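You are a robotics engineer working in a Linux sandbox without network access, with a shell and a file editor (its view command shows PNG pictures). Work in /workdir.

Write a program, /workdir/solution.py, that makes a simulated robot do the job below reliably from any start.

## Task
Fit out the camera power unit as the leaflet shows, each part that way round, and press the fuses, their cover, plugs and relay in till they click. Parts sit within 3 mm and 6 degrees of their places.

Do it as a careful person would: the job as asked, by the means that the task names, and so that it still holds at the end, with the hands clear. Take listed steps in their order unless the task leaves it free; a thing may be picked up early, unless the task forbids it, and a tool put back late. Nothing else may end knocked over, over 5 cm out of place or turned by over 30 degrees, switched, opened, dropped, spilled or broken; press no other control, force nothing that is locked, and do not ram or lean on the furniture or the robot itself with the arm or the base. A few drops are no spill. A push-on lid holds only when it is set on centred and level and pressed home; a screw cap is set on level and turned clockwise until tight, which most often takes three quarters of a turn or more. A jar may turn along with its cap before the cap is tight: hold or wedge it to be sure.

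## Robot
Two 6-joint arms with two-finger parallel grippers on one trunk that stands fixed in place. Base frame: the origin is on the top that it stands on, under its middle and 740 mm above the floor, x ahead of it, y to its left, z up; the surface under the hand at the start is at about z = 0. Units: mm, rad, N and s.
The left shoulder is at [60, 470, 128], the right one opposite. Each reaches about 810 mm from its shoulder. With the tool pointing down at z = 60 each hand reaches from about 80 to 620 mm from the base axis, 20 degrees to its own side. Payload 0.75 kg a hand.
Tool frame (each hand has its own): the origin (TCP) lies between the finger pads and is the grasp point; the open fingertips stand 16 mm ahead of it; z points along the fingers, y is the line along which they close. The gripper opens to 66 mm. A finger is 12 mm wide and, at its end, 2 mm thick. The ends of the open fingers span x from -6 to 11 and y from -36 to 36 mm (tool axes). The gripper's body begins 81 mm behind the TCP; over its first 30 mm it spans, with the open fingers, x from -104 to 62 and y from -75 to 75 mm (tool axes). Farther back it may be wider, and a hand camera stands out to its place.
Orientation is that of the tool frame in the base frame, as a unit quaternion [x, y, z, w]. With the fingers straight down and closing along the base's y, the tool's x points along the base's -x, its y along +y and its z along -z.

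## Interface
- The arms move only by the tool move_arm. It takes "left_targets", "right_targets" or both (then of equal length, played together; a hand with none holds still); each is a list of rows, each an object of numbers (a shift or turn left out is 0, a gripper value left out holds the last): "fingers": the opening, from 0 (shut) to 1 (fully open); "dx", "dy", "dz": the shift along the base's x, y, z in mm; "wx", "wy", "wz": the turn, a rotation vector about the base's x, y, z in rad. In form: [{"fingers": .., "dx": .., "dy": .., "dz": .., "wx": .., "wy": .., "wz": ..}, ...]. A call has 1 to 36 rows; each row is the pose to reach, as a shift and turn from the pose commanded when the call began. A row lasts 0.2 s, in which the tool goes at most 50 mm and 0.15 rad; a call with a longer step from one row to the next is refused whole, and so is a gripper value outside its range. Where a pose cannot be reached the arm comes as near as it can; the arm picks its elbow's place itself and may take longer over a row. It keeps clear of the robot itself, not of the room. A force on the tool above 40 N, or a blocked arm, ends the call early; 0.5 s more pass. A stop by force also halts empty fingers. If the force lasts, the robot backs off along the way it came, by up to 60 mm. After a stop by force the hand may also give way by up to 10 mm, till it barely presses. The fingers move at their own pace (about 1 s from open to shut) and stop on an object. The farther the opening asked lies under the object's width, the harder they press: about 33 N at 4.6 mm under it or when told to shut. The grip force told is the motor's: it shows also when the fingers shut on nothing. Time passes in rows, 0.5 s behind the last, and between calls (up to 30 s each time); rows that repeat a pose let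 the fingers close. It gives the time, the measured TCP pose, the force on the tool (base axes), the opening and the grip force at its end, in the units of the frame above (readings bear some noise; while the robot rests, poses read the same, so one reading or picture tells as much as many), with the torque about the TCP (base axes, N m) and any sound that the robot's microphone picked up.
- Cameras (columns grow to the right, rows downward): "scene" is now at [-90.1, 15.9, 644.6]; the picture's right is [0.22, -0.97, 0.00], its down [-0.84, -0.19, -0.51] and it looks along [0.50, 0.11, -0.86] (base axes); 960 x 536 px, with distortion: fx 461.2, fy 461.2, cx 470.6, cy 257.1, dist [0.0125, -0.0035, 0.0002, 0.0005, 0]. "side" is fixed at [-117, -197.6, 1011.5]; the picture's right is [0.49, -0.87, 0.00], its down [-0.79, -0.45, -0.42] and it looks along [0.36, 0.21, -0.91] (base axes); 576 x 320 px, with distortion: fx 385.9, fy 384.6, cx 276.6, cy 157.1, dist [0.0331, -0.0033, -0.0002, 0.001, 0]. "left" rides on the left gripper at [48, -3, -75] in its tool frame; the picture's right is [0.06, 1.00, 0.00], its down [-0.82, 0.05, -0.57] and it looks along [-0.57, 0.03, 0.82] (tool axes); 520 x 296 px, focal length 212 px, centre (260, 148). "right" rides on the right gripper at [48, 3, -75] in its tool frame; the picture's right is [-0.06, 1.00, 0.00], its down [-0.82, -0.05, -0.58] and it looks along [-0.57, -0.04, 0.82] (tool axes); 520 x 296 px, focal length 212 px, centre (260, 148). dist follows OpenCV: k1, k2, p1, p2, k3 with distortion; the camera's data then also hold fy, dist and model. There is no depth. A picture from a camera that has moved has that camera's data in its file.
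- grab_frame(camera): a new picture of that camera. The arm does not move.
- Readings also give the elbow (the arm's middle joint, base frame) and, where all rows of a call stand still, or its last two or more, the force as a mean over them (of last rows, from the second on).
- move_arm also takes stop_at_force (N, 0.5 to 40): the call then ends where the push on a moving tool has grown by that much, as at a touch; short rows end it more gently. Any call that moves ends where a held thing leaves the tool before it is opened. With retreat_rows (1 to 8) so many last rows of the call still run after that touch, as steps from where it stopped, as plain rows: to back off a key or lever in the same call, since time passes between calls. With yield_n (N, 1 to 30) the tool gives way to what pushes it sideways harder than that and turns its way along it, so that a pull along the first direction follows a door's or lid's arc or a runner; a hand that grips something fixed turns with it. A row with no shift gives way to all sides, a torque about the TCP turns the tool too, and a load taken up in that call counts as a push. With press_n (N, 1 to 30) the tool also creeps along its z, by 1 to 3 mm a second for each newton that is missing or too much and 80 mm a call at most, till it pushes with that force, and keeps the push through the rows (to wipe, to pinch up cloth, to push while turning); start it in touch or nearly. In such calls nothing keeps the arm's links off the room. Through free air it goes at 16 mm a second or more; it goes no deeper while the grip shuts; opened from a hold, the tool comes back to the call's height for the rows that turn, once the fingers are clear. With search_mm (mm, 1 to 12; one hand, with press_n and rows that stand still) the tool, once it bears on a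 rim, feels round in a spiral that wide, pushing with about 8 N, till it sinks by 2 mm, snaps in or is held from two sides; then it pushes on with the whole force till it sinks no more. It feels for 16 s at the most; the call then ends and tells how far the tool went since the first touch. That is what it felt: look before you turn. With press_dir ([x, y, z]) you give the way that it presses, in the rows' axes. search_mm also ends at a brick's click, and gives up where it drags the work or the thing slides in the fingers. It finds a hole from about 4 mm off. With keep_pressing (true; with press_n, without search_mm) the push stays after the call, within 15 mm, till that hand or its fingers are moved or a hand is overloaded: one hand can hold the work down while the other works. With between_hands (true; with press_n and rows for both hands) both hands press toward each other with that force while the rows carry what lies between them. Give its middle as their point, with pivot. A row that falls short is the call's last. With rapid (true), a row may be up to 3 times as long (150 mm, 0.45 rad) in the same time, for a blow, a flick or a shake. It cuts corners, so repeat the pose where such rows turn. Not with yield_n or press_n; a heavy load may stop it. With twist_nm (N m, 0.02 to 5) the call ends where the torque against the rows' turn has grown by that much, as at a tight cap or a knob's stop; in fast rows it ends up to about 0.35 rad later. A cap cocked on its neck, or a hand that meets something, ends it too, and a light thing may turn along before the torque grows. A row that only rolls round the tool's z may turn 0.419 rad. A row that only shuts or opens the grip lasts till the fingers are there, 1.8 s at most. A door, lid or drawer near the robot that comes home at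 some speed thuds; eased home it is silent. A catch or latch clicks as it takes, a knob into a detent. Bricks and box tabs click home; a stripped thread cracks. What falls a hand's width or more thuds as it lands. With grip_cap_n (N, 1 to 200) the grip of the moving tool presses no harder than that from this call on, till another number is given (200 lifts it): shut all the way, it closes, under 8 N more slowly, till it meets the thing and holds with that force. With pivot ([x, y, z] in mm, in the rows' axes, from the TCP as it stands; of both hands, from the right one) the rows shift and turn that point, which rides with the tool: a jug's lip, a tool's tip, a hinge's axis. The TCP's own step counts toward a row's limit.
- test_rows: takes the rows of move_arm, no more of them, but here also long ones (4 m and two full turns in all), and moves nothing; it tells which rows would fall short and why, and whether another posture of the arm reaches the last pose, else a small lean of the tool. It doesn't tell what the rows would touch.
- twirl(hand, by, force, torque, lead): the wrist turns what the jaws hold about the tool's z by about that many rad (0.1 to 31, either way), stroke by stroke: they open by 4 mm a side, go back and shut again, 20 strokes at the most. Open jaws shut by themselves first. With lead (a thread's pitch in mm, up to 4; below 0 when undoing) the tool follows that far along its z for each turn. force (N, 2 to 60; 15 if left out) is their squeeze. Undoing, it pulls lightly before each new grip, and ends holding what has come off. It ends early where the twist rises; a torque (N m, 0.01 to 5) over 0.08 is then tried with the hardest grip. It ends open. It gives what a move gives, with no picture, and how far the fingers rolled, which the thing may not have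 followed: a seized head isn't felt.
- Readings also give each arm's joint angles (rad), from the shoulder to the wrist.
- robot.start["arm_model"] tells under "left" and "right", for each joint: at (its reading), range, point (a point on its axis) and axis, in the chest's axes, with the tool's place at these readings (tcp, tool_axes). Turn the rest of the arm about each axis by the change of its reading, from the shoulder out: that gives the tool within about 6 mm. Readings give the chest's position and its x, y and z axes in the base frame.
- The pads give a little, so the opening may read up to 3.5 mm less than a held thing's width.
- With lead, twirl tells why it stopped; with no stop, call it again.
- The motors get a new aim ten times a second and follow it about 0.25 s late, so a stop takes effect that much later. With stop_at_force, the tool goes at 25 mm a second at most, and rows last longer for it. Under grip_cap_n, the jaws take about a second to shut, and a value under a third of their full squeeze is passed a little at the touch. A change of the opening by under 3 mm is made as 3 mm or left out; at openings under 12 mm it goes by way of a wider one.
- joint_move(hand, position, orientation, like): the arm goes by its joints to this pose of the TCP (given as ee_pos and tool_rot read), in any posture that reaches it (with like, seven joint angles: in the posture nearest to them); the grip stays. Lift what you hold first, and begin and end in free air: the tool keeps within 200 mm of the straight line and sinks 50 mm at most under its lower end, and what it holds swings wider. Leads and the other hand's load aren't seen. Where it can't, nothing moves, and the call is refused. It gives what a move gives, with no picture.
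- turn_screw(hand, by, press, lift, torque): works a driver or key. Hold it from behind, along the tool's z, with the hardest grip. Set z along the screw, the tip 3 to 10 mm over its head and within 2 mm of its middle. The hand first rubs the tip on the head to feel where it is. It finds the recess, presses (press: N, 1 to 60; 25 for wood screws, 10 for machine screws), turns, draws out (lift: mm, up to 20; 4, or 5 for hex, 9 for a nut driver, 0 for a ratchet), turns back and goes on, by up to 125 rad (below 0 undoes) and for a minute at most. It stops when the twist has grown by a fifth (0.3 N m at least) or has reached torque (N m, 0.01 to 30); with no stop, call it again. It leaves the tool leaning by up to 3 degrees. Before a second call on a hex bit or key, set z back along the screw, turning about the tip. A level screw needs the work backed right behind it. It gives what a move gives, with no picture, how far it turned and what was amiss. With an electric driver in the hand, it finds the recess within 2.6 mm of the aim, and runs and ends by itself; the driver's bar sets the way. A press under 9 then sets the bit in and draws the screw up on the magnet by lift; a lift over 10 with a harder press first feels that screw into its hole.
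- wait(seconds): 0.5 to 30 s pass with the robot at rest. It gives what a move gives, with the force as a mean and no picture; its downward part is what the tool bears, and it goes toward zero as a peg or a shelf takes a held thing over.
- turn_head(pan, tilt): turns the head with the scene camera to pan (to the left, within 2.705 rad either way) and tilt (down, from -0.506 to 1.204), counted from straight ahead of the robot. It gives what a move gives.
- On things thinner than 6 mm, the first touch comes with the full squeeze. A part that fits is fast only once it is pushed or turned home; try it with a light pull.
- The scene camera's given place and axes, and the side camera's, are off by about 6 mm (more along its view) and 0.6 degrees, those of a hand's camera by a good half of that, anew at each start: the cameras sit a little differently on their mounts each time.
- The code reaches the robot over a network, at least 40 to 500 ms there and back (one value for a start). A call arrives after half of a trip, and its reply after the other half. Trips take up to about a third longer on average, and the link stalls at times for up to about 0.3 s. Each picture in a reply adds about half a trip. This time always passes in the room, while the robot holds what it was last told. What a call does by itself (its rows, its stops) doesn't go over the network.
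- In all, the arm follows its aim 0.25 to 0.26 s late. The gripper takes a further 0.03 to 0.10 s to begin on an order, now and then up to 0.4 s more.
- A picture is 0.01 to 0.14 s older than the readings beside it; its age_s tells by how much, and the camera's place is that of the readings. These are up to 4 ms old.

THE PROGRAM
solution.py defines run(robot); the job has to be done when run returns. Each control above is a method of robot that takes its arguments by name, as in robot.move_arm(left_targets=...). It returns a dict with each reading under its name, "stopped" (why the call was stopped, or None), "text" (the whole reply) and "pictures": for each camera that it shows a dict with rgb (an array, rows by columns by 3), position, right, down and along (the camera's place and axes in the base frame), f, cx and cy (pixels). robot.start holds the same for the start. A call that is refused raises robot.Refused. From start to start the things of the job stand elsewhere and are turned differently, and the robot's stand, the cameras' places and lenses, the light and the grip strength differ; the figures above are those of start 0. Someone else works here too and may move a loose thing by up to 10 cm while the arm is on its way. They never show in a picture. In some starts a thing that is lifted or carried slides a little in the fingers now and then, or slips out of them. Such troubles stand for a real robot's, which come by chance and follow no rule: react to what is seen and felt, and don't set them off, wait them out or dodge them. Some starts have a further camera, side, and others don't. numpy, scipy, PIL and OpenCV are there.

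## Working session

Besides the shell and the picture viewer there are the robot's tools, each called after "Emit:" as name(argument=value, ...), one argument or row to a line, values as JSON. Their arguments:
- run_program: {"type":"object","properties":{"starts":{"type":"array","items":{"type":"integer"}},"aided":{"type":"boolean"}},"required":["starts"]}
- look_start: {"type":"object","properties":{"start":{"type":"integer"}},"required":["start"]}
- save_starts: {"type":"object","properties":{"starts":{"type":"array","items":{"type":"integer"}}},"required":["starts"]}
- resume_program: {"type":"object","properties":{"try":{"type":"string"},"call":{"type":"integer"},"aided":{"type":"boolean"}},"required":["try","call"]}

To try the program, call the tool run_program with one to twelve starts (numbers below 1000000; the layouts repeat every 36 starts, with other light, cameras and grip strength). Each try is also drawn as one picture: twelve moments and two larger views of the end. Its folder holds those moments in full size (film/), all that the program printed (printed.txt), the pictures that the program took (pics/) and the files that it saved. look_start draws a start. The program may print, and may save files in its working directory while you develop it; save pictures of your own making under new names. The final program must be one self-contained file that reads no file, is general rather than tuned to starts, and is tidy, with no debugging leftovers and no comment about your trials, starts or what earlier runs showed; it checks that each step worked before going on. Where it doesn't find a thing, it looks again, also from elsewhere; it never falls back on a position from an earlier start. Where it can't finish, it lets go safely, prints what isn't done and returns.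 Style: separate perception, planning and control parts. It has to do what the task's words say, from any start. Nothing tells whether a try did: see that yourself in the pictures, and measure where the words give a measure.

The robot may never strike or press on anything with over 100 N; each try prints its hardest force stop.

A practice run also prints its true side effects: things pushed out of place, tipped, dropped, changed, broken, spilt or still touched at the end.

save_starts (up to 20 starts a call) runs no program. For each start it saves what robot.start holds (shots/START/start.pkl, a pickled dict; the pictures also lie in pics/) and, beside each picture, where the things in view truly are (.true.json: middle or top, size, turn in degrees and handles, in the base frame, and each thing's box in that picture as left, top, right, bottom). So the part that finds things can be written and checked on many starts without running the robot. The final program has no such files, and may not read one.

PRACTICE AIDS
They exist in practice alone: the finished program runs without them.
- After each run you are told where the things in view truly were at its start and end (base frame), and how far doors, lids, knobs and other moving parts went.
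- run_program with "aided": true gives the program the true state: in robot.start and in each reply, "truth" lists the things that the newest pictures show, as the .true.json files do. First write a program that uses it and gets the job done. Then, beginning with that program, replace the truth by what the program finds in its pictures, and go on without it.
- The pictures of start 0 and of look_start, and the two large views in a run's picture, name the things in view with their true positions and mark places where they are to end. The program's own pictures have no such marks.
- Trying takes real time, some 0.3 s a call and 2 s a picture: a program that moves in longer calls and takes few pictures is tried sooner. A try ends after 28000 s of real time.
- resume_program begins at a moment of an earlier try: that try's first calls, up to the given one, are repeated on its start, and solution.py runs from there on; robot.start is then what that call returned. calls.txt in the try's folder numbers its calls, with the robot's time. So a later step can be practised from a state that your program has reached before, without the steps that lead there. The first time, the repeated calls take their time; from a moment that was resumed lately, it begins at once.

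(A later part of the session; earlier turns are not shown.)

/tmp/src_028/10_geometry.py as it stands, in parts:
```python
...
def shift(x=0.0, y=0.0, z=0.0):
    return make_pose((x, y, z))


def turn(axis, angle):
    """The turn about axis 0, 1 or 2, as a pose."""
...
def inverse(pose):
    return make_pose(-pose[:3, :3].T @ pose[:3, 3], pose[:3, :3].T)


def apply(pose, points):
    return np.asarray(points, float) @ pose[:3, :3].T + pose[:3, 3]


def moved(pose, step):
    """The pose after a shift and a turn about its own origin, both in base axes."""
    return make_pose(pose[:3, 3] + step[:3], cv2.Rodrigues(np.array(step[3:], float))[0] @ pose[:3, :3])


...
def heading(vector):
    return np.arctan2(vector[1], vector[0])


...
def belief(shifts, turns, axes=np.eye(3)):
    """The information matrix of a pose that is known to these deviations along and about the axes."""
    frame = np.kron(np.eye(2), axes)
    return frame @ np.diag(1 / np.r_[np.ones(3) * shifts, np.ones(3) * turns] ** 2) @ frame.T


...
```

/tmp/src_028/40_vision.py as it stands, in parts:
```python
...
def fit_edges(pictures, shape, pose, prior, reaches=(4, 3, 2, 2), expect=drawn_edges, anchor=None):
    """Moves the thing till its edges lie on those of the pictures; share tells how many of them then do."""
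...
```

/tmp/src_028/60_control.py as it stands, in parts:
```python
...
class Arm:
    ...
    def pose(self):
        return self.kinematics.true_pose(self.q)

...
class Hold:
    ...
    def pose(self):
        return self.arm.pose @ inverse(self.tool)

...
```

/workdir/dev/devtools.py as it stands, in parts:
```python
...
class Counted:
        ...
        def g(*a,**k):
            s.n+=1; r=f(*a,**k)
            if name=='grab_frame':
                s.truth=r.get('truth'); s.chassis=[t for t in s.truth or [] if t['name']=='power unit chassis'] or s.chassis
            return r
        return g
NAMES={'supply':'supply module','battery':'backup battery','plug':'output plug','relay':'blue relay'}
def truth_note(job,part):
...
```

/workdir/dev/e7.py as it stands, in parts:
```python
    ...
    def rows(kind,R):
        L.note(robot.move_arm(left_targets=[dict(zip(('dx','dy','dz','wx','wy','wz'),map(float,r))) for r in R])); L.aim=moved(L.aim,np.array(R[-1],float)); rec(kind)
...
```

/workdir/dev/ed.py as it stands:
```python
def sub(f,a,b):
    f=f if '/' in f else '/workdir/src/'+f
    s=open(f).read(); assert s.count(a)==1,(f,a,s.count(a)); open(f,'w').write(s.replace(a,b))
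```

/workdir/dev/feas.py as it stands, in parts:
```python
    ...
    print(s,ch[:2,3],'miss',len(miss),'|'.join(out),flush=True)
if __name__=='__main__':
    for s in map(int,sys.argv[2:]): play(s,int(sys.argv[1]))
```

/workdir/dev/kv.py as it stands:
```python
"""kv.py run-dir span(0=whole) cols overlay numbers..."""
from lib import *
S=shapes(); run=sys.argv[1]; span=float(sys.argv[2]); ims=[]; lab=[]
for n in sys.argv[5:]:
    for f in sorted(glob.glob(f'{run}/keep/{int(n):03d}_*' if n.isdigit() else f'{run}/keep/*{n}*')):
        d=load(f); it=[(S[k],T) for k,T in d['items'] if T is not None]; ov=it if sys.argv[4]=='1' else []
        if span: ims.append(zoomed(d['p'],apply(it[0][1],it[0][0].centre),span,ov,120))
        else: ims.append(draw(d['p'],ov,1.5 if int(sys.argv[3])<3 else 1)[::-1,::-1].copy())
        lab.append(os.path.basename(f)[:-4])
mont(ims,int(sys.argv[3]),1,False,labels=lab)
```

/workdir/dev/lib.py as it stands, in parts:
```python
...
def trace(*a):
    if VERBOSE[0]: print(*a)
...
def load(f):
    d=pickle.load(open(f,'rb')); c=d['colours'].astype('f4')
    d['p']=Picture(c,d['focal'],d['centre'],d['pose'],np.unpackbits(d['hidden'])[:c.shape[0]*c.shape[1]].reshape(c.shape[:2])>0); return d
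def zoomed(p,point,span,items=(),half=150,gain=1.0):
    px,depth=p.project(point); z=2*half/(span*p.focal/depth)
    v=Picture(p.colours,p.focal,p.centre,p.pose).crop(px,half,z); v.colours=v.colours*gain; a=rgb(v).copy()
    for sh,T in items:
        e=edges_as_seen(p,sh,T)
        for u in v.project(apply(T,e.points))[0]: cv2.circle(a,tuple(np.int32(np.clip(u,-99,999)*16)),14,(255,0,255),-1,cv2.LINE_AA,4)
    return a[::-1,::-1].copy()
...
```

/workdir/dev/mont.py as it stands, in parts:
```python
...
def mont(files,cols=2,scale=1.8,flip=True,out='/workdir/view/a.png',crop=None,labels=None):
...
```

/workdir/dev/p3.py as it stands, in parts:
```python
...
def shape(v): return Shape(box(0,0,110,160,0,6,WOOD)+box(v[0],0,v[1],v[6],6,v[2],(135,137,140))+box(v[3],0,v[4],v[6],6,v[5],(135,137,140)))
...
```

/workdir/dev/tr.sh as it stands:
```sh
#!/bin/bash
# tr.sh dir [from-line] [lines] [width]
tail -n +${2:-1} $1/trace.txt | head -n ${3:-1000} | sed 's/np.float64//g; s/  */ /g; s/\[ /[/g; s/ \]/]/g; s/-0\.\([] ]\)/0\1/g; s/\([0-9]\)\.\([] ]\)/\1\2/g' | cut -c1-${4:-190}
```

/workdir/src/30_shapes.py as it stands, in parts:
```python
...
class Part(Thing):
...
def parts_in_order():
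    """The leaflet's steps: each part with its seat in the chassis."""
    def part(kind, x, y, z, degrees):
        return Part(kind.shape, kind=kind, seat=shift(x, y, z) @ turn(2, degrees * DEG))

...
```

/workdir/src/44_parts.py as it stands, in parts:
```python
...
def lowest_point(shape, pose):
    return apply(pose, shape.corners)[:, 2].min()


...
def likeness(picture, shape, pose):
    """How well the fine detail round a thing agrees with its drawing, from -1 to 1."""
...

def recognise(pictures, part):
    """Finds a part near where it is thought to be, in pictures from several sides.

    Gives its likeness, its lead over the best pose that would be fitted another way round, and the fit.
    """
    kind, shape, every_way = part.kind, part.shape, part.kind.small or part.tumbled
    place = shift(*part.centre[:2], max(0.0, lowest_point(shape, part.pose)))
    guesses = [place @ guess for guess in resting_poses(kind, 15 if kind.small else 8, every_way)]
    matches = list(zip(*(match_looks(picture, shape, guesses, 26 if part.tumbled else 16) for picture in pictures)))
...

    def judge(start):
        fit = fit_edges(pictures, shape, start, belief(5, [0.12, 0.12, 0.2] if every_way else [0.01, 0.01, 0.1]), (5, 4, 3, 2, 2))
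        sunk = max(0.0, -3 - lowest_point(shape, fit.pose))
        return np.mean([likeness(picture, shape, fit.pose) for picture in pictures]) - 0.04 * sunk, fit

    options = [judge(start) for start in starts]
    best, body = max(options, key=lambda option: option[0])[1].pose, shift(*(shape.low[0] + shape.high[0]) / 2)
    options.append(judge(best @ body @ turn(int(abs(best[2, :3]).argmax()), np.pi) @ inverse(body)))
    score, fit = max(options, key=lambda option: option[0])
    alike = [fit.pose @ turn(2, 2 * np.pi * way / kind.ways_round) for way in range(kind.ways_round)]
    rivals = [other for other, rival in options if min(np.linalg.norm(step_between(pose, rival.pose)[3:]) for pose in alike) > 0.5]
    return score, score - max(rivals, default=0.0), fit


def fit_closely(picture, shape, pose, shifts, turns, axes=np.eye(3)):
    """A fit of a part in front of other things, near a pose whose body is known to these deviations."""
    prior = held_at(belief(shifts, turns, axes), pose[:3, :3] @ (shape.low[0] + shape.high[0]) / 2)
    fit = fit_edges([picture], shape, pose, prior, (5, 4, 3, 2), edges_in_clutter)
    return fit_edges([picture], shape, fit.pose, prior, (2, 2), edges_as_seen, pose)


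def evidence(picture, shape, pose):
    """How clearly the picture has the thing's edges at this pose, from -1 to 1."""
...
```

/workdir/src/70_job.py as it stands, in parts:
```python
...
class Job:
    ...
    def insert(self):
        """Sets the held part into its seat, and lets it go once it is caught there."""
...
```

```bash
cd /workdir && dev/tr.sh runs/029_start6 1 4000 200 | awk '$2>=505 && $2<=642' | grep -v '    chassis\| chassis [01]\|chassis from' | cut -c1-150 | head -64;  dev/tr.sh runs/029_start6 1 4000 200 | awk '$2>=143 && $2<=215' | grep 'pick\|reach\|located'
```

```text
1160 506 125 spotted fuse 82 (436 462) plug 92 (478 51) plug 92 (181 -246) plug 91 (377 -108) rela 87 (105 42) plug 86 (98 -246)
1165 510 125 located fuse cover left score 0.55 lead 1.29 tint 0.84 0.52 40 [438.5 462.3 14.7] [0 0 1] was [436.7 462.8 14]
1166 510 127 pick fuse cover left cost 0.0 gap 48.0 depth 14.0 width 34.0 [0 0 -1] 
1168 512 127 above 0.75 [-0.5 -0.4 -0.5 0 0 0] ev 0.42
1170 515 128 down -0.7 [0.7 -0.3 0.5 -0.3 -0.1 0.1] [1.8 -1.2 6.4]
1170 516 128 shut 33.1 [0.7 -0.3 -0.2 -0.2 -0.2 0.1]
1172 518 128 held 33.1 [0 0 -0.2 0 0.1 0.1] ev 0.42
1176 519 129 CHECKPOINT 519 insert fuse cover
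1176 520 129 held 33.1 [0.8 0.1 0.7 0 1.3 -0.6] ev 0.61
1177 520 130 off seat [-1.3 0.8 25.9 1.7 0.2 0.4] [0.8 -0.9 5.8] TRUE [-1 6 27.5] y-90 t0
1178 522 130 held 33.1 [0.5 0.1 0.3 -0.1 0.6 -0.5] ev 0.55
1178 522 131 off seat [1 1.9 18.1 -0.7 -0.1 0.2] [0.2 -2.1 5.4] TRUE [1 7 19.5] y-90 t1
1180 525 131 lined up 13.1 [0.5 -0.2 13.5 0 0 0]
1183 528 131 lowered 5.1 [0.4 -0.6 9.5 -0.1 0 0.2] [-1.4 0.9 11.2]
1186 529 131 TEXT the left tool went since the first touch: [0.0, -0.1, -5.1] | stopped in row 2 (left hand): it sank and bears again, or is held from
1186 529 131 felt in [300.6 136.7 46.6] [-1.2 1 -1]
1187 530 131 settled [300.6 136.6 46.6] [7 -6.9 1.1]
1188 531 131 push 6 [0.2 -0.9 4.5 -0.3 -0.2 0.3] [7.8 -9.4 12.7] [0 0]
1189 532 131 push 11 [0.2 -0.8 4.5 -0.4 -0.4 0.3] [9 -12.2 19.1] [-0.1 0.4]
1191 533 131 push 16 [0.2 -0.7 4.4 -0.5 -0.5 0.2] [8.3 -11.4 22.7] [-0.2 0.8]
1191 534 131 held 33.1 [-0.6 -0.2 -0.2 0 -2 -0.4] ev 0.57
1191 534 132 off seat [-0.4 -0.5 4.9 -2.9 -0.3 0.3] [8.3 -11.4 22.7] TRUE [0 4 5.5] y-90 t6
1197 539 132 inspect fuse cover [0.6 1.3 4.1 -0.1 1.5 1.2] ev [61 62 62 46] TRUE [0 4 5.5] y-90 t6
1202 545 133 push 6 [0.4 -0.8 8.7 -0.6 0.1 -0.1] [-4.1 4.9 8.8] [0 0]
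1203 546 133 push 11 [0.3 -0.7 8.7 -0.5 0.1 -0.1] [-3.8 4.3 12.9] [-0.2 0.4]
1204 547 133 push 16 [0.3 -0.8 8.6 -0.5 0.1 0] [7.5 -8.8 24.4] [-0.4 0.7]
1205 548 133 push 21 [0.2 -0.8 8.5 -0.6 0.1 -0.1] [8.2 -9.1 28.8] [-0.5 1.1]
1206 549 133 push 26 [0.1 -0.7 8.4 -0.7 0.1 0.1] [6.4 -9.7 32.9] [-0.7 1.5]
1208 552 133 inspect fuse cover [0.5 1.1 4.4 -0.1 1.3 1.1] ev [59 60 57 46] TRUE [0 4 5.5] y-90 t6
1213 558 134 push 6 [0.5 -0.1 8.6 -0.2 -0.2 0] [0.1 0.8 14.2] [0 0]
1214 559 134 push 11 [0.5 0.1 8.6 -0.2 -0.2 0] [1.4 -1.3 19.4] [-0.2 0.1]
1215 560 134 push 16 [0.4 0.1 8.5 -0.3 -0.1 0.1] [-1.2 2.6 18.5] [-0.5 0]
1216 561 134 push 21 [0.4 0.1 8.4 -0.3 -0.1 0.1] [5.5 -3.7 29] [-0.7 0]
1217 562 134 push 26 [0.4 0 8.3 -0.3 -0.1 0.1] [6.5 -6.1 37] [-0.9 0]
1219 565 134 inspect fuse cover [0.5 0.7 4.6 -0.8 1.4 0.9] ev [59 59 59 60] TRUE [0 3 5.5] y-90 t6
1219 565 135 pick fuse cover left cost 0.0 gap 48.0 depth 14.0 width 34.0 [0 0 -1] 
1222 567 135 above 0.7 [-0.6 -1.1 -0.6 -0.4 -0.3 -0.5] ev 0.46
1223 570 136 down -0.7 [-1.1 1 -0.8 0 -0.1 -0.2] [0.3 -1 6.1]
1225 571 136 shut 33.1 [-0.3 1.9 -1.8 0.1 -0.1 0]
1226 573 136 held 33.1 [-0.2 -0.3 0.2 0.2 0 -0.1] ev 0.58
1227 574 137 CHECKPOINT 574 insert fuse cover
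1228 575 137 held 33.1 [-0.1 -0.1 0 0.2 0.1 0.1] ev 0.55
1228 575 138 off seat [-0.4 -0.7 26.3 -0.4 -0.3 0] [-7.6 12.5 -1.3] TRUE [-1 2 29.5] y-90 t5
1229 577 138 held 33.1 [-0.1 -0.1 0.1 0.2 0 0] ev 0.5
1229 577 139 off seat [-0.3 0.8 18 0.1 0.4 0] [1 -1.8 5.8] TRUE [-1 3 21.5] y-90 t5
1230 578 139 lined up 15.1 [-0.1 -0.1 14.6 -0.1 0.1 -0.1]
1234 583 139 lowered 0.1 [0.4 -0.7 0.9 -0.2 -0.1 -0.1] [1.1 -3.2 8.1]
1236 584 139 push 6 [0.3 -0.7 0.7 -0.1 -0.1 -0.1] [-0.4 1.2 7.1] [0 0]
1239 585 139 push 11 [0 -0.9 -0.1 -0.2 -0.2 0.1] [2.1 -4.9 12.2] [-0.1 0.4]
1242 586 139 push 16 [-0.2 -1.3 -3.9 -0.1 -0.1 0.2] [9.4 -13.4 16.1] [-0.1 0.8]
1243 587 139 held 33.1 [-0.2 -0.2 -0.3 -0.1 -0.9 0] ev 0.39
1243 587 140 off seat [-0.4 -1.9 -3.7 1.1 0.4 0.2] [9.4 -13.4 16.1] TRUE [-1 1 0.5] y-90 t1
1250 589 140 held 33.1 [0 -0.1 -0.3 0 -0.1 0.5] ev 0.35
1250 589 141 off seat [-0.3 -1.5 23.6 0.1 0.1 -0.3] [0.9 -1.1 -10.4] TRUE [-1 1 27.5] y-90 t1
1253 591 141 held 33.1 [-0.3 -0.1 -0.1 -0.1 -1.5 0.1] ev 0.37
1253 591 142 off seat [-0.4 -0.4 17.8 1.4 0.2 0.4] [0.4 -1.7 5.8] TRUE [-1 3 22.5] y-90 t1
1255 592 142 lined up 15.1 [-0.2 0.5 14.1 0 0.2 -0.2]
1261 597 142 lowered 0.1 [0 -1 1.7 -0.3 -0.3 0] [0 -3.5 6.6]
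1262 598 142 push 6 [-0.2 -1.1 0.6 -0.3 -0.3 -0.1] [2 -3 6.9] [0 0]
1263 599 142 push 11 [-0.2 -1.3 -1.2 -0.2 -0.2 -0.1] [2.5 -3.2 11.1] [0.1 0.5]
1265 600 142 push 16 [-0.4 -1.2 -3.2 -0.3 -0.3 -0.1] [7.4 -11.6 14.7] [0.2 1.2]
1265 601 142 held 33.1 [-0.1 -0.2 -0.3 -0.1 -0.1 0.3] ev 0.34
1265 601 143 off seat [-0.5 -1.1 -3.1 -1.6 -0.2 -0.2] [7.4 -11.6 14.7] TRUE [-1 1 1.5] y-90 t2
1268 603 143 held 33.1 [-0.1 -0.1 -0.2 -0.1 -0.5 0.5] ev 0.35
 447 150 32 located purple fuse left score 0.73 lead 0.11 tint 0.96 0.92 44 [78.3 -81.7 3.2] [-1 0 0] was [79 -81.3 2.5]
 480 155 34 located purple fuse right score 0.71 lead 0.1 tint 0.92 0.96 49 [78.2 -80.9 3.3] [-1 0 0] was [78.3 -81.7 3.2]
 480 155 36 pick purple fuse right cost 1.17 gap 33.0 depth 4.7 width 19.0 [0 0 -1] staged
 493 161 37 TEXT right hand out of reach, approached as far as the arm can: row 1 (row 1: the arm would meet the robot's body; short by 3.0 mm and 0.0 rad)
 547 174 39 located purple fuse left score 0.72 lead 0.1 tint 0.95 0.96 47 [78.3 -81.5 3.3] [-1 0 0] was [79 -81.3 2.5]
 567 179 41 located purple fuse right score 0.73 lead 0.11 tint 0.91 1.0 51 [78.3 -81 2.9] [-1 0 0] was [78.3 -81.5 3.3]
 569 179 43 pick purple fuse right cost 1.17 gap 33.0 depth 4.7 width 19.0 [0 0 -1] staged
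 587 185 44 TEXT right hand out of reach, approached as far as the arm can: row 1 (row 1: the arm would meet the robot's body; short by 4.0 mm and 0.0 rad)
 635 198 46 located purple fuse left score 0.72 lead 0.11 tint 0.95 0.98 48 [78.3 -81.8 3.2] [-1 0 0] was [79 -81.3 2.5]
 653 203 48 located purple fuse right score 0.74 lead 0.12 tint 0.92 0.98 50 [78.1 -81.2 3] [-1 0 0] was [78.3 -81.8 3.2]
 654 203 50 pick purple fuse right cost 1.17 gap 33.0 depth 4.7 width 19.0 [0 0 -1] staged
```

```bash
cd /workdir && python3 dev/kv.py runs/029_start6 170 4 1 126 127 128 129 130 131 133 136 && python3 - <<'E'
import pickle,glob
d=pickle.load(open(glob.glob('/workdir/runs/029_start6/keep/126*')[0],'rb'))
print([t for t in d['truth'] if 'cover' in t['name']], d['items'])
E
```

```text
[{'name': 'fuse cover', 'centre': [433.0, 457.0, 14.0], 'size': [133.0, 34.0, 28.0], 'yaw': 14.0, 'tilt': 0, 'foot_top_z': [0.0, 28.0]}] [('fuse cover', array([[-9.68285727e-01,  2.49816198e-01,  3.82343578e-03,
         4.38401134e+02],
       [-2.49830760e-01, -9.68281370e-01, -3.97239498e-03,
         4.62402515e+02],
       [ 2.70979303e-03, -4.80162523e-03,  9.99984801e-01,
         6.63313266e-01],
       [ 0.00000000e+00,  0.00000000e+00,  0.00000000e+00,
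         1.00000000e+00]]))]
```

View /workdir/view/a.png

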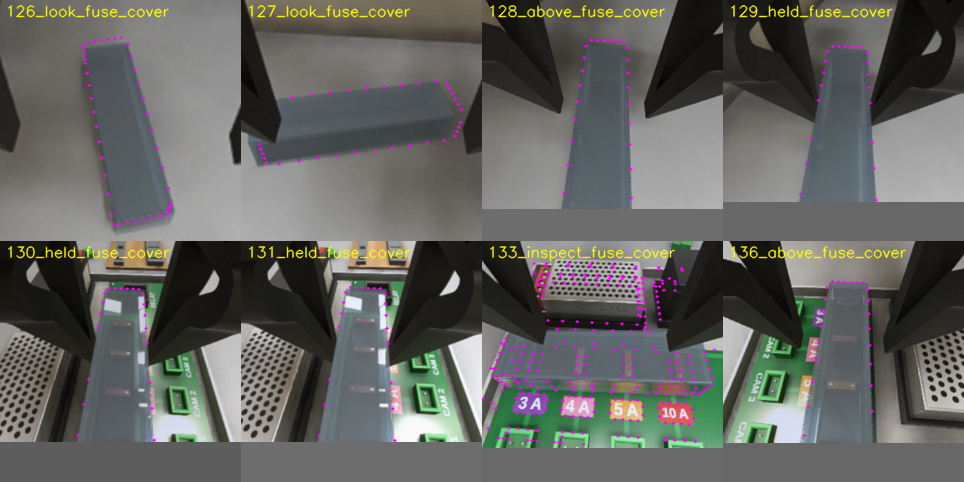

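```bash
cd /workdir && du -sh runs; ls -d runs/*/keep | wc -l; ls runs | awk -F_ '{print $1}' | uniq | tr '\n' ' '; echo; dev/tr.sh runs/029_start11 1 4000 200 | awk '$2>=185 && $2<=235' | grep -v '    chassis\| chassis [01]\|chassis from' | cut -c1-165 | head -40; echo; dev/tr.sh runs/029_start0 1 4000 200 | awk '$2>=27 && $2<=75' | grep -v '    chassis\| chassis [01]\|chassis from' | cut -c1-150 | head -24
```

```text
11G	runs
48
003 004 005 006 007 008 009 010 011 012 013 014 015 016 017 018 019 020 021 022 023 024 025 026 027 028 029 
 537 185 42 push 6 [0 0.1 -0.9 -0.1 0.1 0.3] [6.2 -5.4 12.5] [0 0]
 540 186 42 push 11 [0 0.1 -1 -0.1 0.1 0.3] [3.2 -3.9 14.8] [0 -0.1]
 545 189 42 inspect purple fuse [0.1 -0.5 -1.5 -1 -0.5 -0.5] ev [56 57 38 38] TRUE [0 0 -0.1] y-90 t1
 545 189 43 CHECKPOINT 189 fit pink fuse
 556 192 44 spotted fuse 82 (535 358) rela 94 (271 -282) plug 93 (438 -61) plug 91 (163 7) plug 90 (169 -96) red 88 (392 -218) plug 86 (68 -128) pink 78 (468 -12) or
 568 196 44 located pink fuse left score 0.69 lead 0.13 tint 0.86 0.91 49 [467.3 -7.5 2] [-1 0 0] was [468 -12.8 2.5]
 569 196 46 pick pink fuse left cost 1.44 gap 33.0 depth 4.7 width 19.0 [0.1 -0.2 -1] staged
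 575 198 46 above 0.85 [-0.6 0.5 0.2 0.3 0.1 0.4] ev 0.6
 581 203 47 down -2.0 [0 -0.4 -0.2 0 -0.1 0.1] [-15.2 15.8 0.6]
 582 204 47 shut 17.8 [0 -0.6 -0.2 -0.2 -0.1 0.1]
 587 206 47 held 17.8 [-0.3 0.1 0.6 0 -0.6 0] ev 0.64
 593 207 48 TEXT stopped in row 10 (left hand): the force on the tool passed its limit at 40 N (the readings are from after the stop)
 593 207 48 TROUBLE the arm was stopped on its way
 612 212 48 TEXT heard: thud, thud | stopped in row 27 (left hand): the held thing left the tool
 612 212 48 TROUBLE in clearing the arm was stopped on its way
 628 218 49 spotted fuse 81 (538 357) plug 94 (439 -61) rela 93 (271 -282) plug 91 (163 7) plug 90 (169 -96) red 88 (392 -218) plug 86 (68 -128) oran 64 (273 -188) p
 628 218 49 CHECKPOINT 218 fit pink fuse
 638 220 50 spotted fuse 81 (539 358) rela 94 (271 -282) plug 94 (439 -61) plug 91 (163 7) plug 90 (169 -96) red 88 (392 -218) plug 86 (68 -128) oran 65 (272 -188) p
 650 225 50 located pink fuse left score 0.4 lead 0.0 tint 0.05 0.7 30 [270.3 90 7.8] [-1 0 0] was [267.1 84.3 2.5]
 657 227 50 located pink fuse left score 0.39 lead 0.01 tint 0.04 0.66 51 [263.8 90.1 7.8] [-1 0 0] was [267.1 84.3 2.5]
 657 227 53 TROUBLE it is not where it seemed to be
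 669 230 54 spotted fuse 81 (537 359) plug 94 (439 -61) rela 93 (271 -282) plug 91 (163 7) plug 89 (169 -96) red 88 (392 -218) plug 86 (68 -128) oran 64 (272 -188)
 669 230 54 CHECKPOINT 230 fit pink fuse
 676 232 55 spotted fuse 81 (539 357) plug 93 (439 -61) rela 93 (271 -282) plug 91 (163 7) plug 90 (169 -96) red 88 (392 -218) plug 86 (68 -128) oran 64 (272 -188)
 682 234 56 spotted

 87 27 1 calibration 42 [0.4 1.5 0.5 1 0.6 0.9 0.7 1.4 0.6 1.2]
 87 27 1 calibrated left [1.9 -9.7 0 0 0 0]
 101 27 2 spotted fuse 92 (217 311) batt 89 (427 310) supp 64 (59 182) plug 95 (436 -197) plug 93 (450 129) purp 91 (261 -304) plug 91 (450 33) red 90
 121 31 2 located supply left score 0.5 lead 0.24 tint 0.56 0.74 142 [59.1 183 17] [0 0 1] was [59.5 182.6 16.8]
 121 31 4 pick supply left cost 0.0 gap 65.4 depth 18.0 width 51.4 [0 0 -1] 
 125 33 4 above 0.0 [0.1 0.1 0 0 0 -0.1] ev -0.0
 125 33 5 TROUBLE it is no longer there
 160 37 6 spotted fuse 92 (219 312) batt 89 (427 310) supp 73 (118 250) plug 95 (436 -197) plug 93 (451 33) plug 93 (450 129) purp 92 (261 -304) red 9
 160 37 6 CHECKPOINT 37 fit supply
 180 39 7 spotted fuse 92 (219 312) batt 90 (427 310) supp 73 (118 250) plug 95 (436 -197) plug 93 (451 33) plug 93 (450 129) purp 91 (261 -304) red 9
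 206 46 7 located supply left score 0.46 lead 0.27 tint 0.67 0.65 135 [117.3 249.7 17.5] [0 0 1] was [118.6 250.2 16.8]
 206 46 9 pick supply left cost 0.6 gap 65.4 depth 18.0 width 51.4 [-0.1 0.2 -1] 
 214 49 9 above 0.94 [0 0.2 -0.8 -0.3 0.5 0] ev 0.71
 217 52 10 down -0.7 [0.1 -0.7 0.5 -0.1 0.1 0.2] [0.7 -1.7 6.8]
 219 53 10 shut 51.7 [0.1 -0.7 -0.1 0 -0.2 0.3]
 222 55 10 held 51.7 [0.2 0.1 -0.6 -0.1 -0.1 0.3] ev 0.66
 227 56 11 TEXT stopped in row 18 (left hand): the held thing left the tool
 227 56 11 TROUBLE the arm was stopped on its way
 265 63 12 spotted fuse 92 (217 311) batt 89 (427 310) supp 51 (255 160) plug 95 (436 -197) plug 93 (451 33) plug 93 (450 129) purp 91 (261 -304) red 
 265 63 12 CHECKPOINT 63 fit supply
 301 65 13 spotted fuse 92 (217 311) batt 89 (427 310) supp 51 (256 161) plug 95 (436 -197) plug 93 (450 129) plug 92 (450 33) purp 91 (261 -304) red 
 328 69 13 located supply left score 0.08 lead 0.02 tint 0.53 0.24 52 [258.9 174.3 48.6] [0 0.1 1] was [256.6 161.2 25.7]
 347 72 13 located supply left score 0.1 lead 0.01 tint 0.3 0.2 33 [249.8 152.6 69.7] [-1 0 0] was [256.6 161.2 25.7]
 347 72 16 TROUBLE it is not where it seemed to be
```

```bash
cd /workdir && cat > dev/t1.py <<'E'
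from lib import *
ims=[];lab=[]
for r,ns,name,span in (('029_start0',(12,14,15,16),'supply module',260),('029_start11',(49,51,52,53),'pink fuse',90)):
    for n in ns:
        d=load(glob.glob(f'runs/{r}/keep/{n:03d}_*')[0]); t=[t for t in d['truth'] if t['name']==name]
        if t: c=np.array(t[0]['centre']); print(r,n,t[0])
        ims.append(zoomed(d['p'],c,span,[],160)); lab.append(f'{r} {n}')
mont(ims,4,1,False,labels=lab)
E
python3 dev/t1.py
```

```text
029_start0 12 {'name': 'supply module', 'centre': [275.0, 166.0, 37.0], 'size': [99.0, 52.0, 34.0], 'yaw': -90.0, 'tilt': 30, 'foot_top_z': [9.0, 65.0]}
029_start0 14 {'name': 'supply module', 'centre': [275.0, 166.0, 37.0], 'size': [99.0, 52.0, 34.0], 'yaw': -90.0, 'tilt': 30, 'foot_top_z': [9.0, 65.0]}
029_start0 15 {'name': 'supply module', 'centre': [275.0, 166.0, 37.0], 'size': [99.0, 52.0, 34.0], 'yaw': -90.0, 'tilt': 30, 'foot_top_z': [9.0, 65.0]}
029_start0 16 {'name': 'supply module', 'centre': [275.0, 166.0, 37.0], 'size': [99.0, 52.0, 34.0], 'yaw': -90.0, 'tilt': 30, 'foot_top_z': [9.0, 65.0]}
029_start11 49 {'name': 'pink fuse', 'centre': [268.0, 73.0, 12.0], 'size': [5.0, 19.0, 19.0], 'yaw': -179.0, 'tilt': 90, 'foot_top_z': [10.0, 15.0]}
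029_start11 51 {'name': 'pink fuse', 'centre': [268.0, 73.0, 12.0], 'size': [5.0, 19.0, 19.0], 'yaw': -179.0, 'tilt': 90, 'foot_top_z': [10.0, 15.0]}
029_start11 52 {'name': 'pink fuse', 'centre': [268.0, 73.0, 12.0], 'size': [5.0, 19.0, 19.0], 'yaw': -179.0, 'tilt': 90, 'foot_top_z': [10.0, 15.0]}
029_start11 53 {'name': 'pink fuse', 'centre': [268.0, 73.0, 12.0], 'size': [5.0, 19.0, 19.0], 'yaw': -179.0, 'tilt': 90, 'foot_top_z': [10.0, 15.0]}
```

View /workdir/view/a.png

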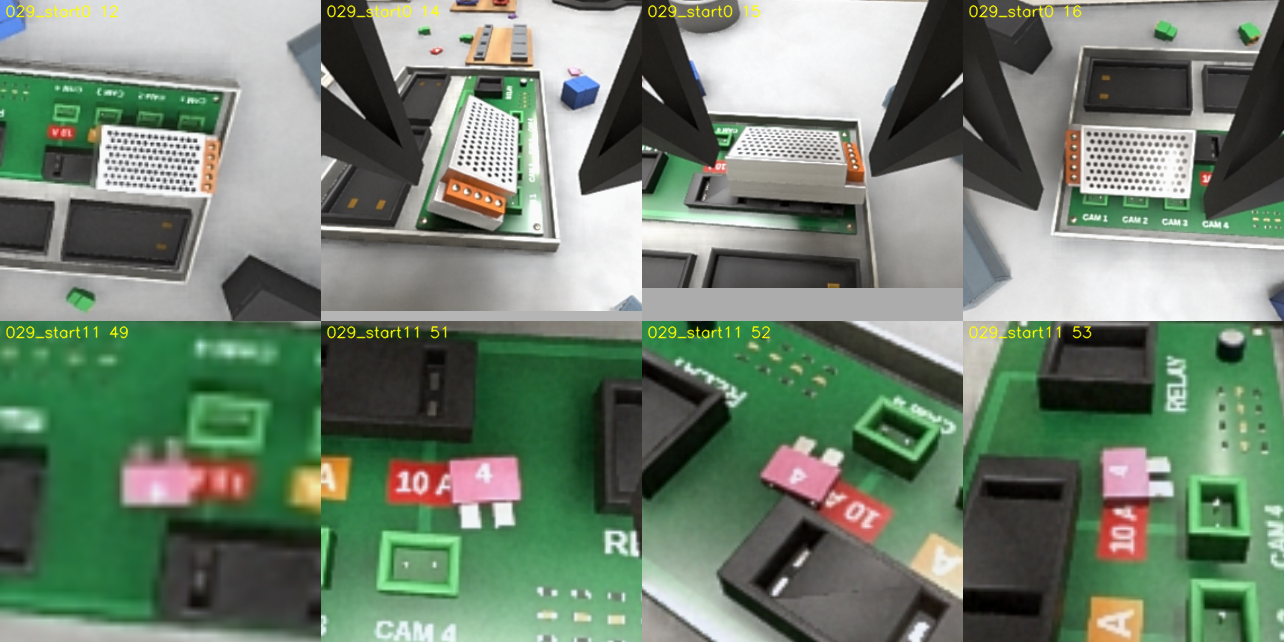

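```bash
cd /workdir && cat > dev/felt.py <<'E'
import glob,re,collections,numpy as np,sys
S=collections.defaultdict(list)
num=lambda s:[float(x) for x in re.findall(r'-?\d+\.?\d*',s)]
for f in sorted(glob.glob('runs/02[4-9]_*/trace.txt')+glob.glob('runs/03*/trace.txt')):
    last=None; mode=None
    for l in open(f):
        l=l.replace('np.float64','')
        if ' inspect ' in l:
            m=re.search(r'inspect (.*?) \[(.*?)\] ev \[(.*?)\] TRUE \[(.*?)\] y(-?\d+) t(\d+)',l)
            if m and last is not None and mode=='p':
                k=m[1].split()[-1]; S[k].append((last[0],last[1],num(m[4])[2],num(m[2])[2],int(m[6]),max(num(m[3])),f))
            mode='p'; last=None
        elif ' push ' in l:
            m=re.search(r'push (\d+) \[(.*?)\]',l); last=(int(m[1]),num(m[2])[2])
        elif 'off seat' in l or 'pick' in l: mode=None
for k,v in S.items():
    a=np.array([x[:6] for x in v]); home=abs(a[:,2])<1.3
    print(k,'home n',home.sum(),'felt',np.percentile(a[home,1],[0,5,50,95,100]).round(1),'vision',np.percentile(a[home,3],[0,5,50,95,100]).round(1),'ev min',np.sort(a[home,5])[:4])
    print('   not home (force felt truez vision tilt):',[tuple(x[:5]) for x in v if abs(x[2])>=1.3][:14])
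E
python3 dev/felt.py; dev/tr.sh runs/029_start12 1 4000 200 | awk '$2>=27 && $2<=140' | grep 'located\|SLID\|TROUBLE' | cut -c1-150 | head -20
```

```text
fuse home n 87 felt [-1.7 -1.3 -0.7  3.8  5.3] vision [-2.1 -1.1  1.   3.   3.4] ev min [46. 47. 48. 49.]
   not home (force felt truez vision tilt): [(20, 4.3, 3.9, 9.9, 26), (28, 2.9, 4.9, 7.9, 16), (20, 3.1, 4.9, 7.0, 16), (21, 6.1, 1.9, 3.9, 0), (26, 6.2, 1.9, 3.3, 0)]
cover home n 13 felt [-1.1 -1.  -0.4  3.2  3.3] vision [-1.2 -1.2 -1.1 -1.1 -1. ] ev min [56. 60. 60. 61.]
   not home (force felt truez vision tilt): [(26, 8.4, 5.5, 4.4, 6), (26, 8.3, 5.5, 4.6, 6)]
plug home n 59 felt [-0.5 -0.4  0.4  4.4  4.7] vision [-1.1 -0.3  1.   3.5  5.8] ev min [34. 36. 43. 45.]
   not home (force felt truez vision tilt): []
relay home n 11 felt [-0.6 -0.6  0.5  3.8  3.9] vision [-2.4 -2.4 -1.5 -0.1  0.1] ev min [55. 57. 62. 62.]
   not home (force felt truez vision tilt): []
 110 32 2 located supply left score 0.45 lead 0.21 tint 0.61 0.67 147 [122.3 266.2 18] [0 0 1] was [122.2 267.6 16.8]
 152 44 6 held 51.4 SLID [-1.2 0.1 3.7 -0.1 -1.7 0] ev 0.6
 152 44 7 TROUBLE it has moved in the fingers
 174 48 7 held 51.4 SLID [-1.6 0 3.3 0 -1.3 -0.1] ev 0.54
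 239 63 10 located supply left score 0.26 lead 0.06 tint 0.65 0.51 109 [139.9 -125.9 18.8] [0 0 1] was [141.3 -125.3 16.8]
 245 65 10 located supply left score 0.3 lead 0.11 tint 0.76 0.53 183 [139.7 -125.5 19.3] [0 0.1 1] was [141.3 -125.3 16.8]
 319 98 20 located battery left score 0.34 lead 0.05 tint 0.72 0.4 52 [346.4 314.2 25.1] [0 0 1] was [344.8 315.2 26.1]
 324 100 20 located battery left score 0.35 lead 0.01 tint 0.71 0.36 75 [345.9 315.2 26.6] [0 0 1] was [344.8 315.2 26.1]
 324 100 23 TROUBLE it is not where it seemed to be
 360 110 25 located battery left score 0.34 lead 0.21 tint 0.75 0.38 52 [346.6 314.6 25.8] [0 0 1] was [344.8 315.2 26.1]
 360 110 27 TROUBLE it is not where it seemed to be
 440 115 29 TROUBLE the arm has no free way
 545 120 31 TROUBLE the arm has no free way
 641 125 33 TROUBLE the arm has no free way
 711 130 35 TROUBLE the arm has no free way
 801 135 37 TROUBLE the arm has no free way
 872 140 39 TROUBLE the arm has no free way
```

```bash
cd /workdir && python3 dev/kv.py runs/029_start12 190 4 1 21 22 23 26 27 11 12 13; dev/tr.sh runs/029_start12 1 4000 200 | awk '$2>=100 && $2<=125' | cut -c1-250
```

```text
 324 100 20 located battery left score 0.35 lead 0.01 tint 0.71 0.36 75 [345.9 315.2 26.6] [0 0 1] was [344.8 315.2 26.1]
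 324 100 23 TROUBLE it is not where it seemed to be
 334 104 24 chassis from the head 0.92 295 [0 0 0 0 0 0]
 340 104 24 spotted fuse 72 (455 361) batt 53 (344 315) plug 95 (466 -107) plug 94 (560 -158) plug 93 (161 2) plug 92 (129 -291) rela 89 (492 54) red 84 (470 121) purp 74 (312 -63) oran 50 (251 -76) p
 340 104 24 CHECKPOINT 104 fit battery
 345 106 25 chassis from the head 0.93 297 [0 0 0 0 0 0]
 349 106 25 spotted fuse 72 (455 361) batt 53 (344 315) plug 95 (466 -107) plug 94 (560 -157) plug 93 (161 2) plug 92 (129 -291) rela 89 (492 54) red 84 (470 121) purp 74 (312 -63) oran 50 (251 -76) p
 360 110 25 located battery left score 0.34 lead 0.21 tint 0.75 0.38 52 [346.6 314.6 25.8] [0 0 1] was [344.8 315.2 26.1]
 360 110 27 TROUBLE it is not where it seemed to be
 368 113 28 chassis from the head 0.93 298 [0 0 0 0 0 0]
 403 113 28 spotted fuse 72 (455 361) batt 48 (-93 451) plug 95 (466 -107) plug 94 (560 -158) plug 93 (161 2) plug 92 (129 -291) rela 89 (492 54) red 84 (470 121) purp 74 (312 -63) oran 50 (251 -76) p
 403 113 28 CHECKPOINT 113 fit battery
 416 115 29 chassis from the head 0.92 295 [0 0 0 0 0 0]
 435 115 29 spotted fuse 72 (455 361) batt 48 (-93 451) plug 95 (466 -107) plug 94 (560 -158) plug 93 (161 2) plug 92 (129 -291) rela 89 (492 54) red 84 (470 121) purp 74 (312 -63) oran 50 (251 -76) p
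 440 115 29 TROUBLE the arm has no free way
 463 118 30 chassis from the head 0.93 297 [0 0 0 0 0 0]
 485 118 30 spotted fuse 73 (455 361) batt 49 (-93 451) plug 95 (466 -107) plug 94 (560 -158) plug 93 (161 2) plug 92 (129 -291) rela 90 (492 54) red 84 (470 121) purp 73 (312 -63) oran 50 (251 -76) p
 485 118 30 CHECKPOINT 118 fit battery
 506 120 31 chassis from the head 0.93 298 [0 0 0 0 0 0]
 529 120 31 spotted fuse 72 (455 361) batt 49 (-93 451) plug 95 (466 -107) plug 94 (560 -158) plug 93 (161 2) plug 92 (129 -291) rela 90 (492 54) red 83 (470 121) purp 73 (312 -63) oran 50 (251 -76) p
 545 120 31 TROUBLE the arm has no free way
 569 123 32 chassis from the head 0.92 295 [0 0 0 0 0 0]
 597 123 32 spotted fuse 72 (455 361) batt 48 (-93 451) plug 95 (466 -107) plug 94 (560 -158) plug 93 (161 2) plug 92 (129 -291) rela 89 (492 54) red 84 (470 121) purp 74 (312 -63) oran 50 (251 -76) p
 597 123 32 CHECKPOINT 123 fit battery
 610 125 33 chassis from the head 0.92 294 [0 0 0 0 0 0]
 631 125 33 spotted fuse 72 (455 361) batt 49 (-93 451) plug 95 (466 -107) plug 94 (560 -158) plug 93 (161 2) plug 92 (129 -291) rela 89 (492 54) red 84 (470 121) purp 74 (312 -63) oran 50 (251 -76) p
 641 125 33 TROUBLE the arm has no free way
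```

View /workdir/view/a.png

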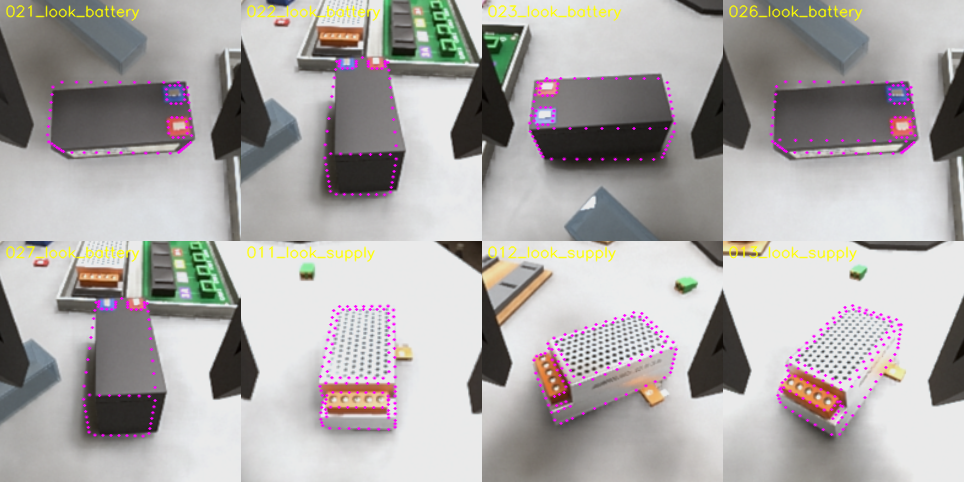

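```bash
cd /workdir && cat > dev/big.py <<'E'
from lib import *
VERBOSE[0]=False
import re
def groups(names,pat='runs/02[3-9]_*'):
    out=[]
    for run in sorted(glob.glob(pat)):
        cur=[];last=None
        for f in sorted(glob.glob(run+'/keep/*_look_*')):
            n=int(os.path.basename(f).split('_')[0]); name=os.path.basename(f)[:-4].split('_look_')[1].replace('_',' ')
            if not any(k in name for k in names): continue
            if last==(n-1,name) and len(cur)<3: cur.append(f)
            else: cur=[f]; out.append((name,cur))
            last=(n,name)
    return [g for g in out if len(g[1])>1]
def truth_of(d,name,centre):
    ts=[t for t in d['truth'] or [] if t['name']=={'supply':'supply module','battery':'backup battery','plug':'output plug','relay':'blue relay'}.get(name,name)]
    return min(ts,key=lambda t:np.linalg.norm(np.array(t['centre'])-centre),default=None)
if __name__=='__main__':
    G=groups(['supply','battery','cover']); print(len(G)); rng=np.random.default_rng(0); rows=[]
    for name,fs in G:
        ds=[load(f) for f in fs[:2]]; part=next(p for p in parts_in_order() if p.kind.name==name); T=ds[0]['items'][0][1]; c=apply(T,part.shape.centre)
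        t=truth_of(ds[0],name,c)
        if t is None or t['tilt']>3 or np.linalg.norm(np.array(t['centre'])-c)>25 or t['foot_top_z'][0]>2: continue
        for rep in range(2):
            part.pose=shift(*rng.normal(0,3,2),-lowest_point(part.shape,T))@T; t0=time.time()
            s,lead,fit=recognise([d['p'] for d in ds],part); rows.append((name,fs[0][5:22]+fs[0].split('/')[-1][:3],s,lead,fit.share,time.time()-t0,(heading(fit.pose[:3,0])*57.3-t['yaw']+90)%180-90,np.linalg.norm(apply(fit.pose,part.shape.centre)-c)))
    for name in ('supply','battery','fuse cover'):
        a=np.array([r[2:] for r in rows if r[0]==name]); print(name,len(a),'score',np.percentile(a[:,0],[0,10,50]),'lead',np.percentile(a[:,1],[0,10,50]),'share',np.percentile(a[:,2],[0,10,50]),'t %.1f'%a[:,3].mean(),'yaw',abs(a[:,4]).max().round(1))
        print('   ',[(r[1],round(r[2],2),round(r[4],2),round(float(r[7]),1)) for r in sorted((r for r in rows if r[0]==name),key=lambda r:r[2])[:5]])
E
time python3 dev/big.py
```

```text
106
supply 80 score [0.1  0.35 0.44] lead [0.04 0.09 0.2 ] share [0.17 0.59 0.68] t 0.7 yaw 14.0
    [('024_start5/keep/0003', np.float64(0.1), 0.22, 6.7), ('023_start5/keep/0003', np.float64(0.12), 0.17, 6.3), ('023_start5/keep/0003', np.float64(0.13), 0.2, 6.6), ('024_start5/keep/0003', np.float64(0.13), 0.18, 5.1), ('029_start15/keep/003', np.float64(0.16), 0.28, 1.5)]
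battery 58 score [-0.    0.34  0.64] lead [0.   0.18 0.23] share [0.11 0.45 0.73] t 0.7 yaw 36.1
    [('028_start2/keep/0012', np.float64(-0.0), 0.11, 21.1), ('024_start2/keep/0012', np.float64(0.28), 0.47, 0.1), ('029_start2/keep/0017', np.float64(0.32), 0.38, 5.4), ('029_start12/keep/021', np.float64(0.33), 0.39, 1.9), ('029_start12/keep/021', np.float64(0.34), 0.39, 1.9)]
fuse cover 34 score [0.45 0.48 0.65] lead [0.42 0.46 0.63] share [0.49 0.51 0.69] t 0.3 yaw 1.7
    [('028_start2/keep/1163', np.float64(0.45), 0.52, 0.1), ('028_start2/keep/1163', np.float64(0.45), 0.52, 0.0), ('029_start2/keep/1114', np.float64(0.45), 0.51, 0.0), ('029_start2/keep/1114', np.float64(0.45), 0.51, 0.0), ('029_start6/keep/1126', np.float64(0.54), 0.52, 2.5)]
real	1m48.298s
user	1m47.831s
sys	0m0.169s
```

```bash
cd /workdir && cp -r src /tmp/src_029 && cat > /tmp/e.py <<'E'
import sys; sys.path.insert(0,'dev')
from ed import sub
sub('44_parts.py',"(5, 4, 3, 2, 2))\n        sunk","(5, 4, 3, 2, 2) if kind.small else REACH)\n        sunk")
sub('44_parts.py',"def recognise(","REACH=(10,8,6,4,3,2,2)\ndef recognise(")
E
python3 /tmp/e.py; sed -i 's/round(r\[2\],2),round(r\[4\],2)/round(float(r[2]),2),round(r[4],2)/; s/fs\[0\]\[5:22\]+/fs[0].split("\/")[1]+":"+/' dev/big.py; python3 dev/big.py
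```

```text
106
supply 80 score [0.1  0.35 0.44] lead [0.02 0.09 0.2 ] share [0.22 0.59 0.68] t 0.7 yaw 13.6
    [('024_start5:003', 0.1, 0.22, 9.0), ('023_start5:003', 0.11, 0.24, 8.2), ('023_start5:003', 0.11, 0.24, 8.1), ('024_start5:003', 0.14, 0.22, 7.0), ('029_start15:003', 0.33, 0.53, 5.8)]
battery 58 score [0.53 0.54 0.64] lead [0.18 0.2  0.25] share [0.62 0.67 0.75] t 0.7 yaw 1.4
    [('029_start2:017', 0.53, 0.74, 0.0), ('029_start2:017', 0.53, 0.74, 0.0), ('028_start2:012', 0.53, 0.75, 1.7), ('028_start2:012', 0.53, 0.73, 1.7), ('024_start2:012', 0.53, 0.77, 0.1)]
fuse cover 34 score [0.45 0.48 0.65] lead [0.42 0.46 0.61] share [0.49 0.51 0.81] t 0.3 yaw 1.7
    [('028_start2:163', 0.45, 0.51, 0.0), ('028_start2:163', 0.45, 0.51, 0.0), ('029_start2:114', 0.45, 0.51, 0.0), ('029_start2:114', 0.45, 0.51, 0.0), ('029_start9:096', 0.56, 0.69, 0.0)]
```

```bash
cd /workdir && cat > dev/t1.py <<'E'
from big import *
ims=[]
for run,n,name in (('024_start5',3,'supply'),('029_start15',3,'supply'),('028_start2',163,'fuse cover'),('029_start9',96,'fuse cover')):
    ds=[load(glob.glob(f'runs/{run}/keep/{k:03d}_*')[0]) for k in (n,n+1)]; part=next(p for p in parts_in_order() if p.kind.name==name); T=ds[0]['items'][0][1]
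    part.pose=shift(2,-2,-lowest_point(part.shape,T))@T; s,l,fit=recognise([d['p'] for d in ds],part); print(run,s,fit.share,apply(fit.pose,part.shape.centre),truth_of(ds[0],name,part.centre))
    ims+=[zoomed(d['p'],part.centre,180,[(part.shape,fit.pose)],140) for d in ds]
mont(ims,4,1,False)
E
python3 dev/t1.py
```

```text
024_start5 0.14637813717126846 0.24663677130044842 [ 68.59 292.34  17.93] {'name': 'supply module', 'centre': [69.0, 294.0, 17.0], 'size': [99.0, 52.0, 34.0], 'yaw': 138.0, 'tilt': 0, 'foot_top_z': [0.0, 34.0]}
029_start15 0.33061589300632477 0.5258964143426295 [395.47 314.06  17.72] {'name': 'supply module', 'centre': [392.0, 313.0, 17.0], 'size': [99.0, 52.0, 34.0], 'yaw': -107.0, 'tilt': 0, 'foot_top_z': [0.0, 34.0]}
028_start2 0.4517075717449188 0.5119047619047619 [513.11 539.38  13.83] {'name': 'fuse cover', 'centre': [515.0, 535.0, 14.0], 'size': [133.0, 34.0, 28.0], 'yaw': 142.0, 'tilt': 0, 'foot_top_z': [0.0, 28.0]}
029_start9 0.557795450091362 0.6896551724137931 [460.84 203.76  13.9 ] {'name': 'fuse cover', 'centre': [457.0, 207.0, 14.0], 'size': [133.0, 34.0, 28.0], 'yaw': 72.0, 'tilt': 0, 'foot_top_z': [0.0, 28.0]}
```

View /workdir/view/a.png

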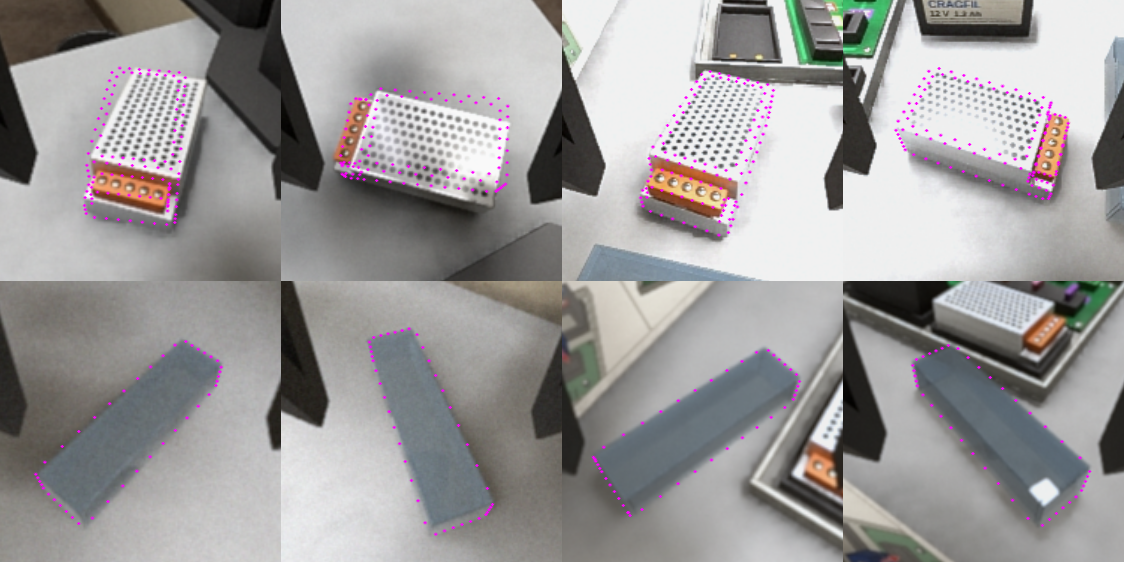

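```bash
cd /workdir && cat > /tmp/e.py <<'E'
import sys; sys.path.insert(0,'dev')
from ed import sub
s=open('src/44_parts.py').read()
a=s.index('    def judge(start):'); b=s.index('    alike = [fit.pose')
s=s[:a]+'''    def judge(start):
        prior = belief(5, [0.12, 0.12, 0.2] if every_way else [0.01, 0.01, 0.1])
        fit = fit_edges(pictures, shape, start, prior, (5, 4, 3, 2, 2) if kind.small else (10, 8, 6, 4, 3, 2, 2))
        if kind.fine is not shape:
            fit = fit_edges(pictures, kind.fine, fit.pose, prior, (2, 2))
        sunk = max(0.0, -3 - lowest_point(shape, fit.pose))
        return np.mean([likeness(picture, kind.fine, fit.pose) for picture in pictures]) - 0.04 * sunk, fit

    def best():
        return max(options, key=lambda option: option[0])

    options, body = [judge(start) for start in starts], shift(*(shape.low[0] + shape.high[0]) / 2)
    for _ in range(0 if kind.small else 3):
        fit = best()[1]
        options += [judge(moved(fit.pose, sign * np.array(step))) for sign in (-1, 1)
                    for step in ((4, 0, 0, 0, 0, 0), (0, 4, 0, 0, 0, 0), (0, 0, 0, 0, 0, 0.2))]
        if np.linalg.norm(apply(best()[1].pose - fit.pose, shape.corners), axis=1).max() < 1.5:
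            break
    pose = best()[1].pose
    options.append(judge(pose @ body @ turn(int(abs(pose[2, :3]).argmax()), np.pi) @ inverse(body)))
    score, fit = best()
'''+s[b:]
s=s.replace("REACH=(10,8,6,4,3,2,2)\n","")
open('src/44_parts.py','w').write(s)
E
python3 /tmp/e.py; time python3 dev/big.py
```

```text
Still running in the background as job /tmp/bash_jobs.1000/075661555458 (pid 9889).
```

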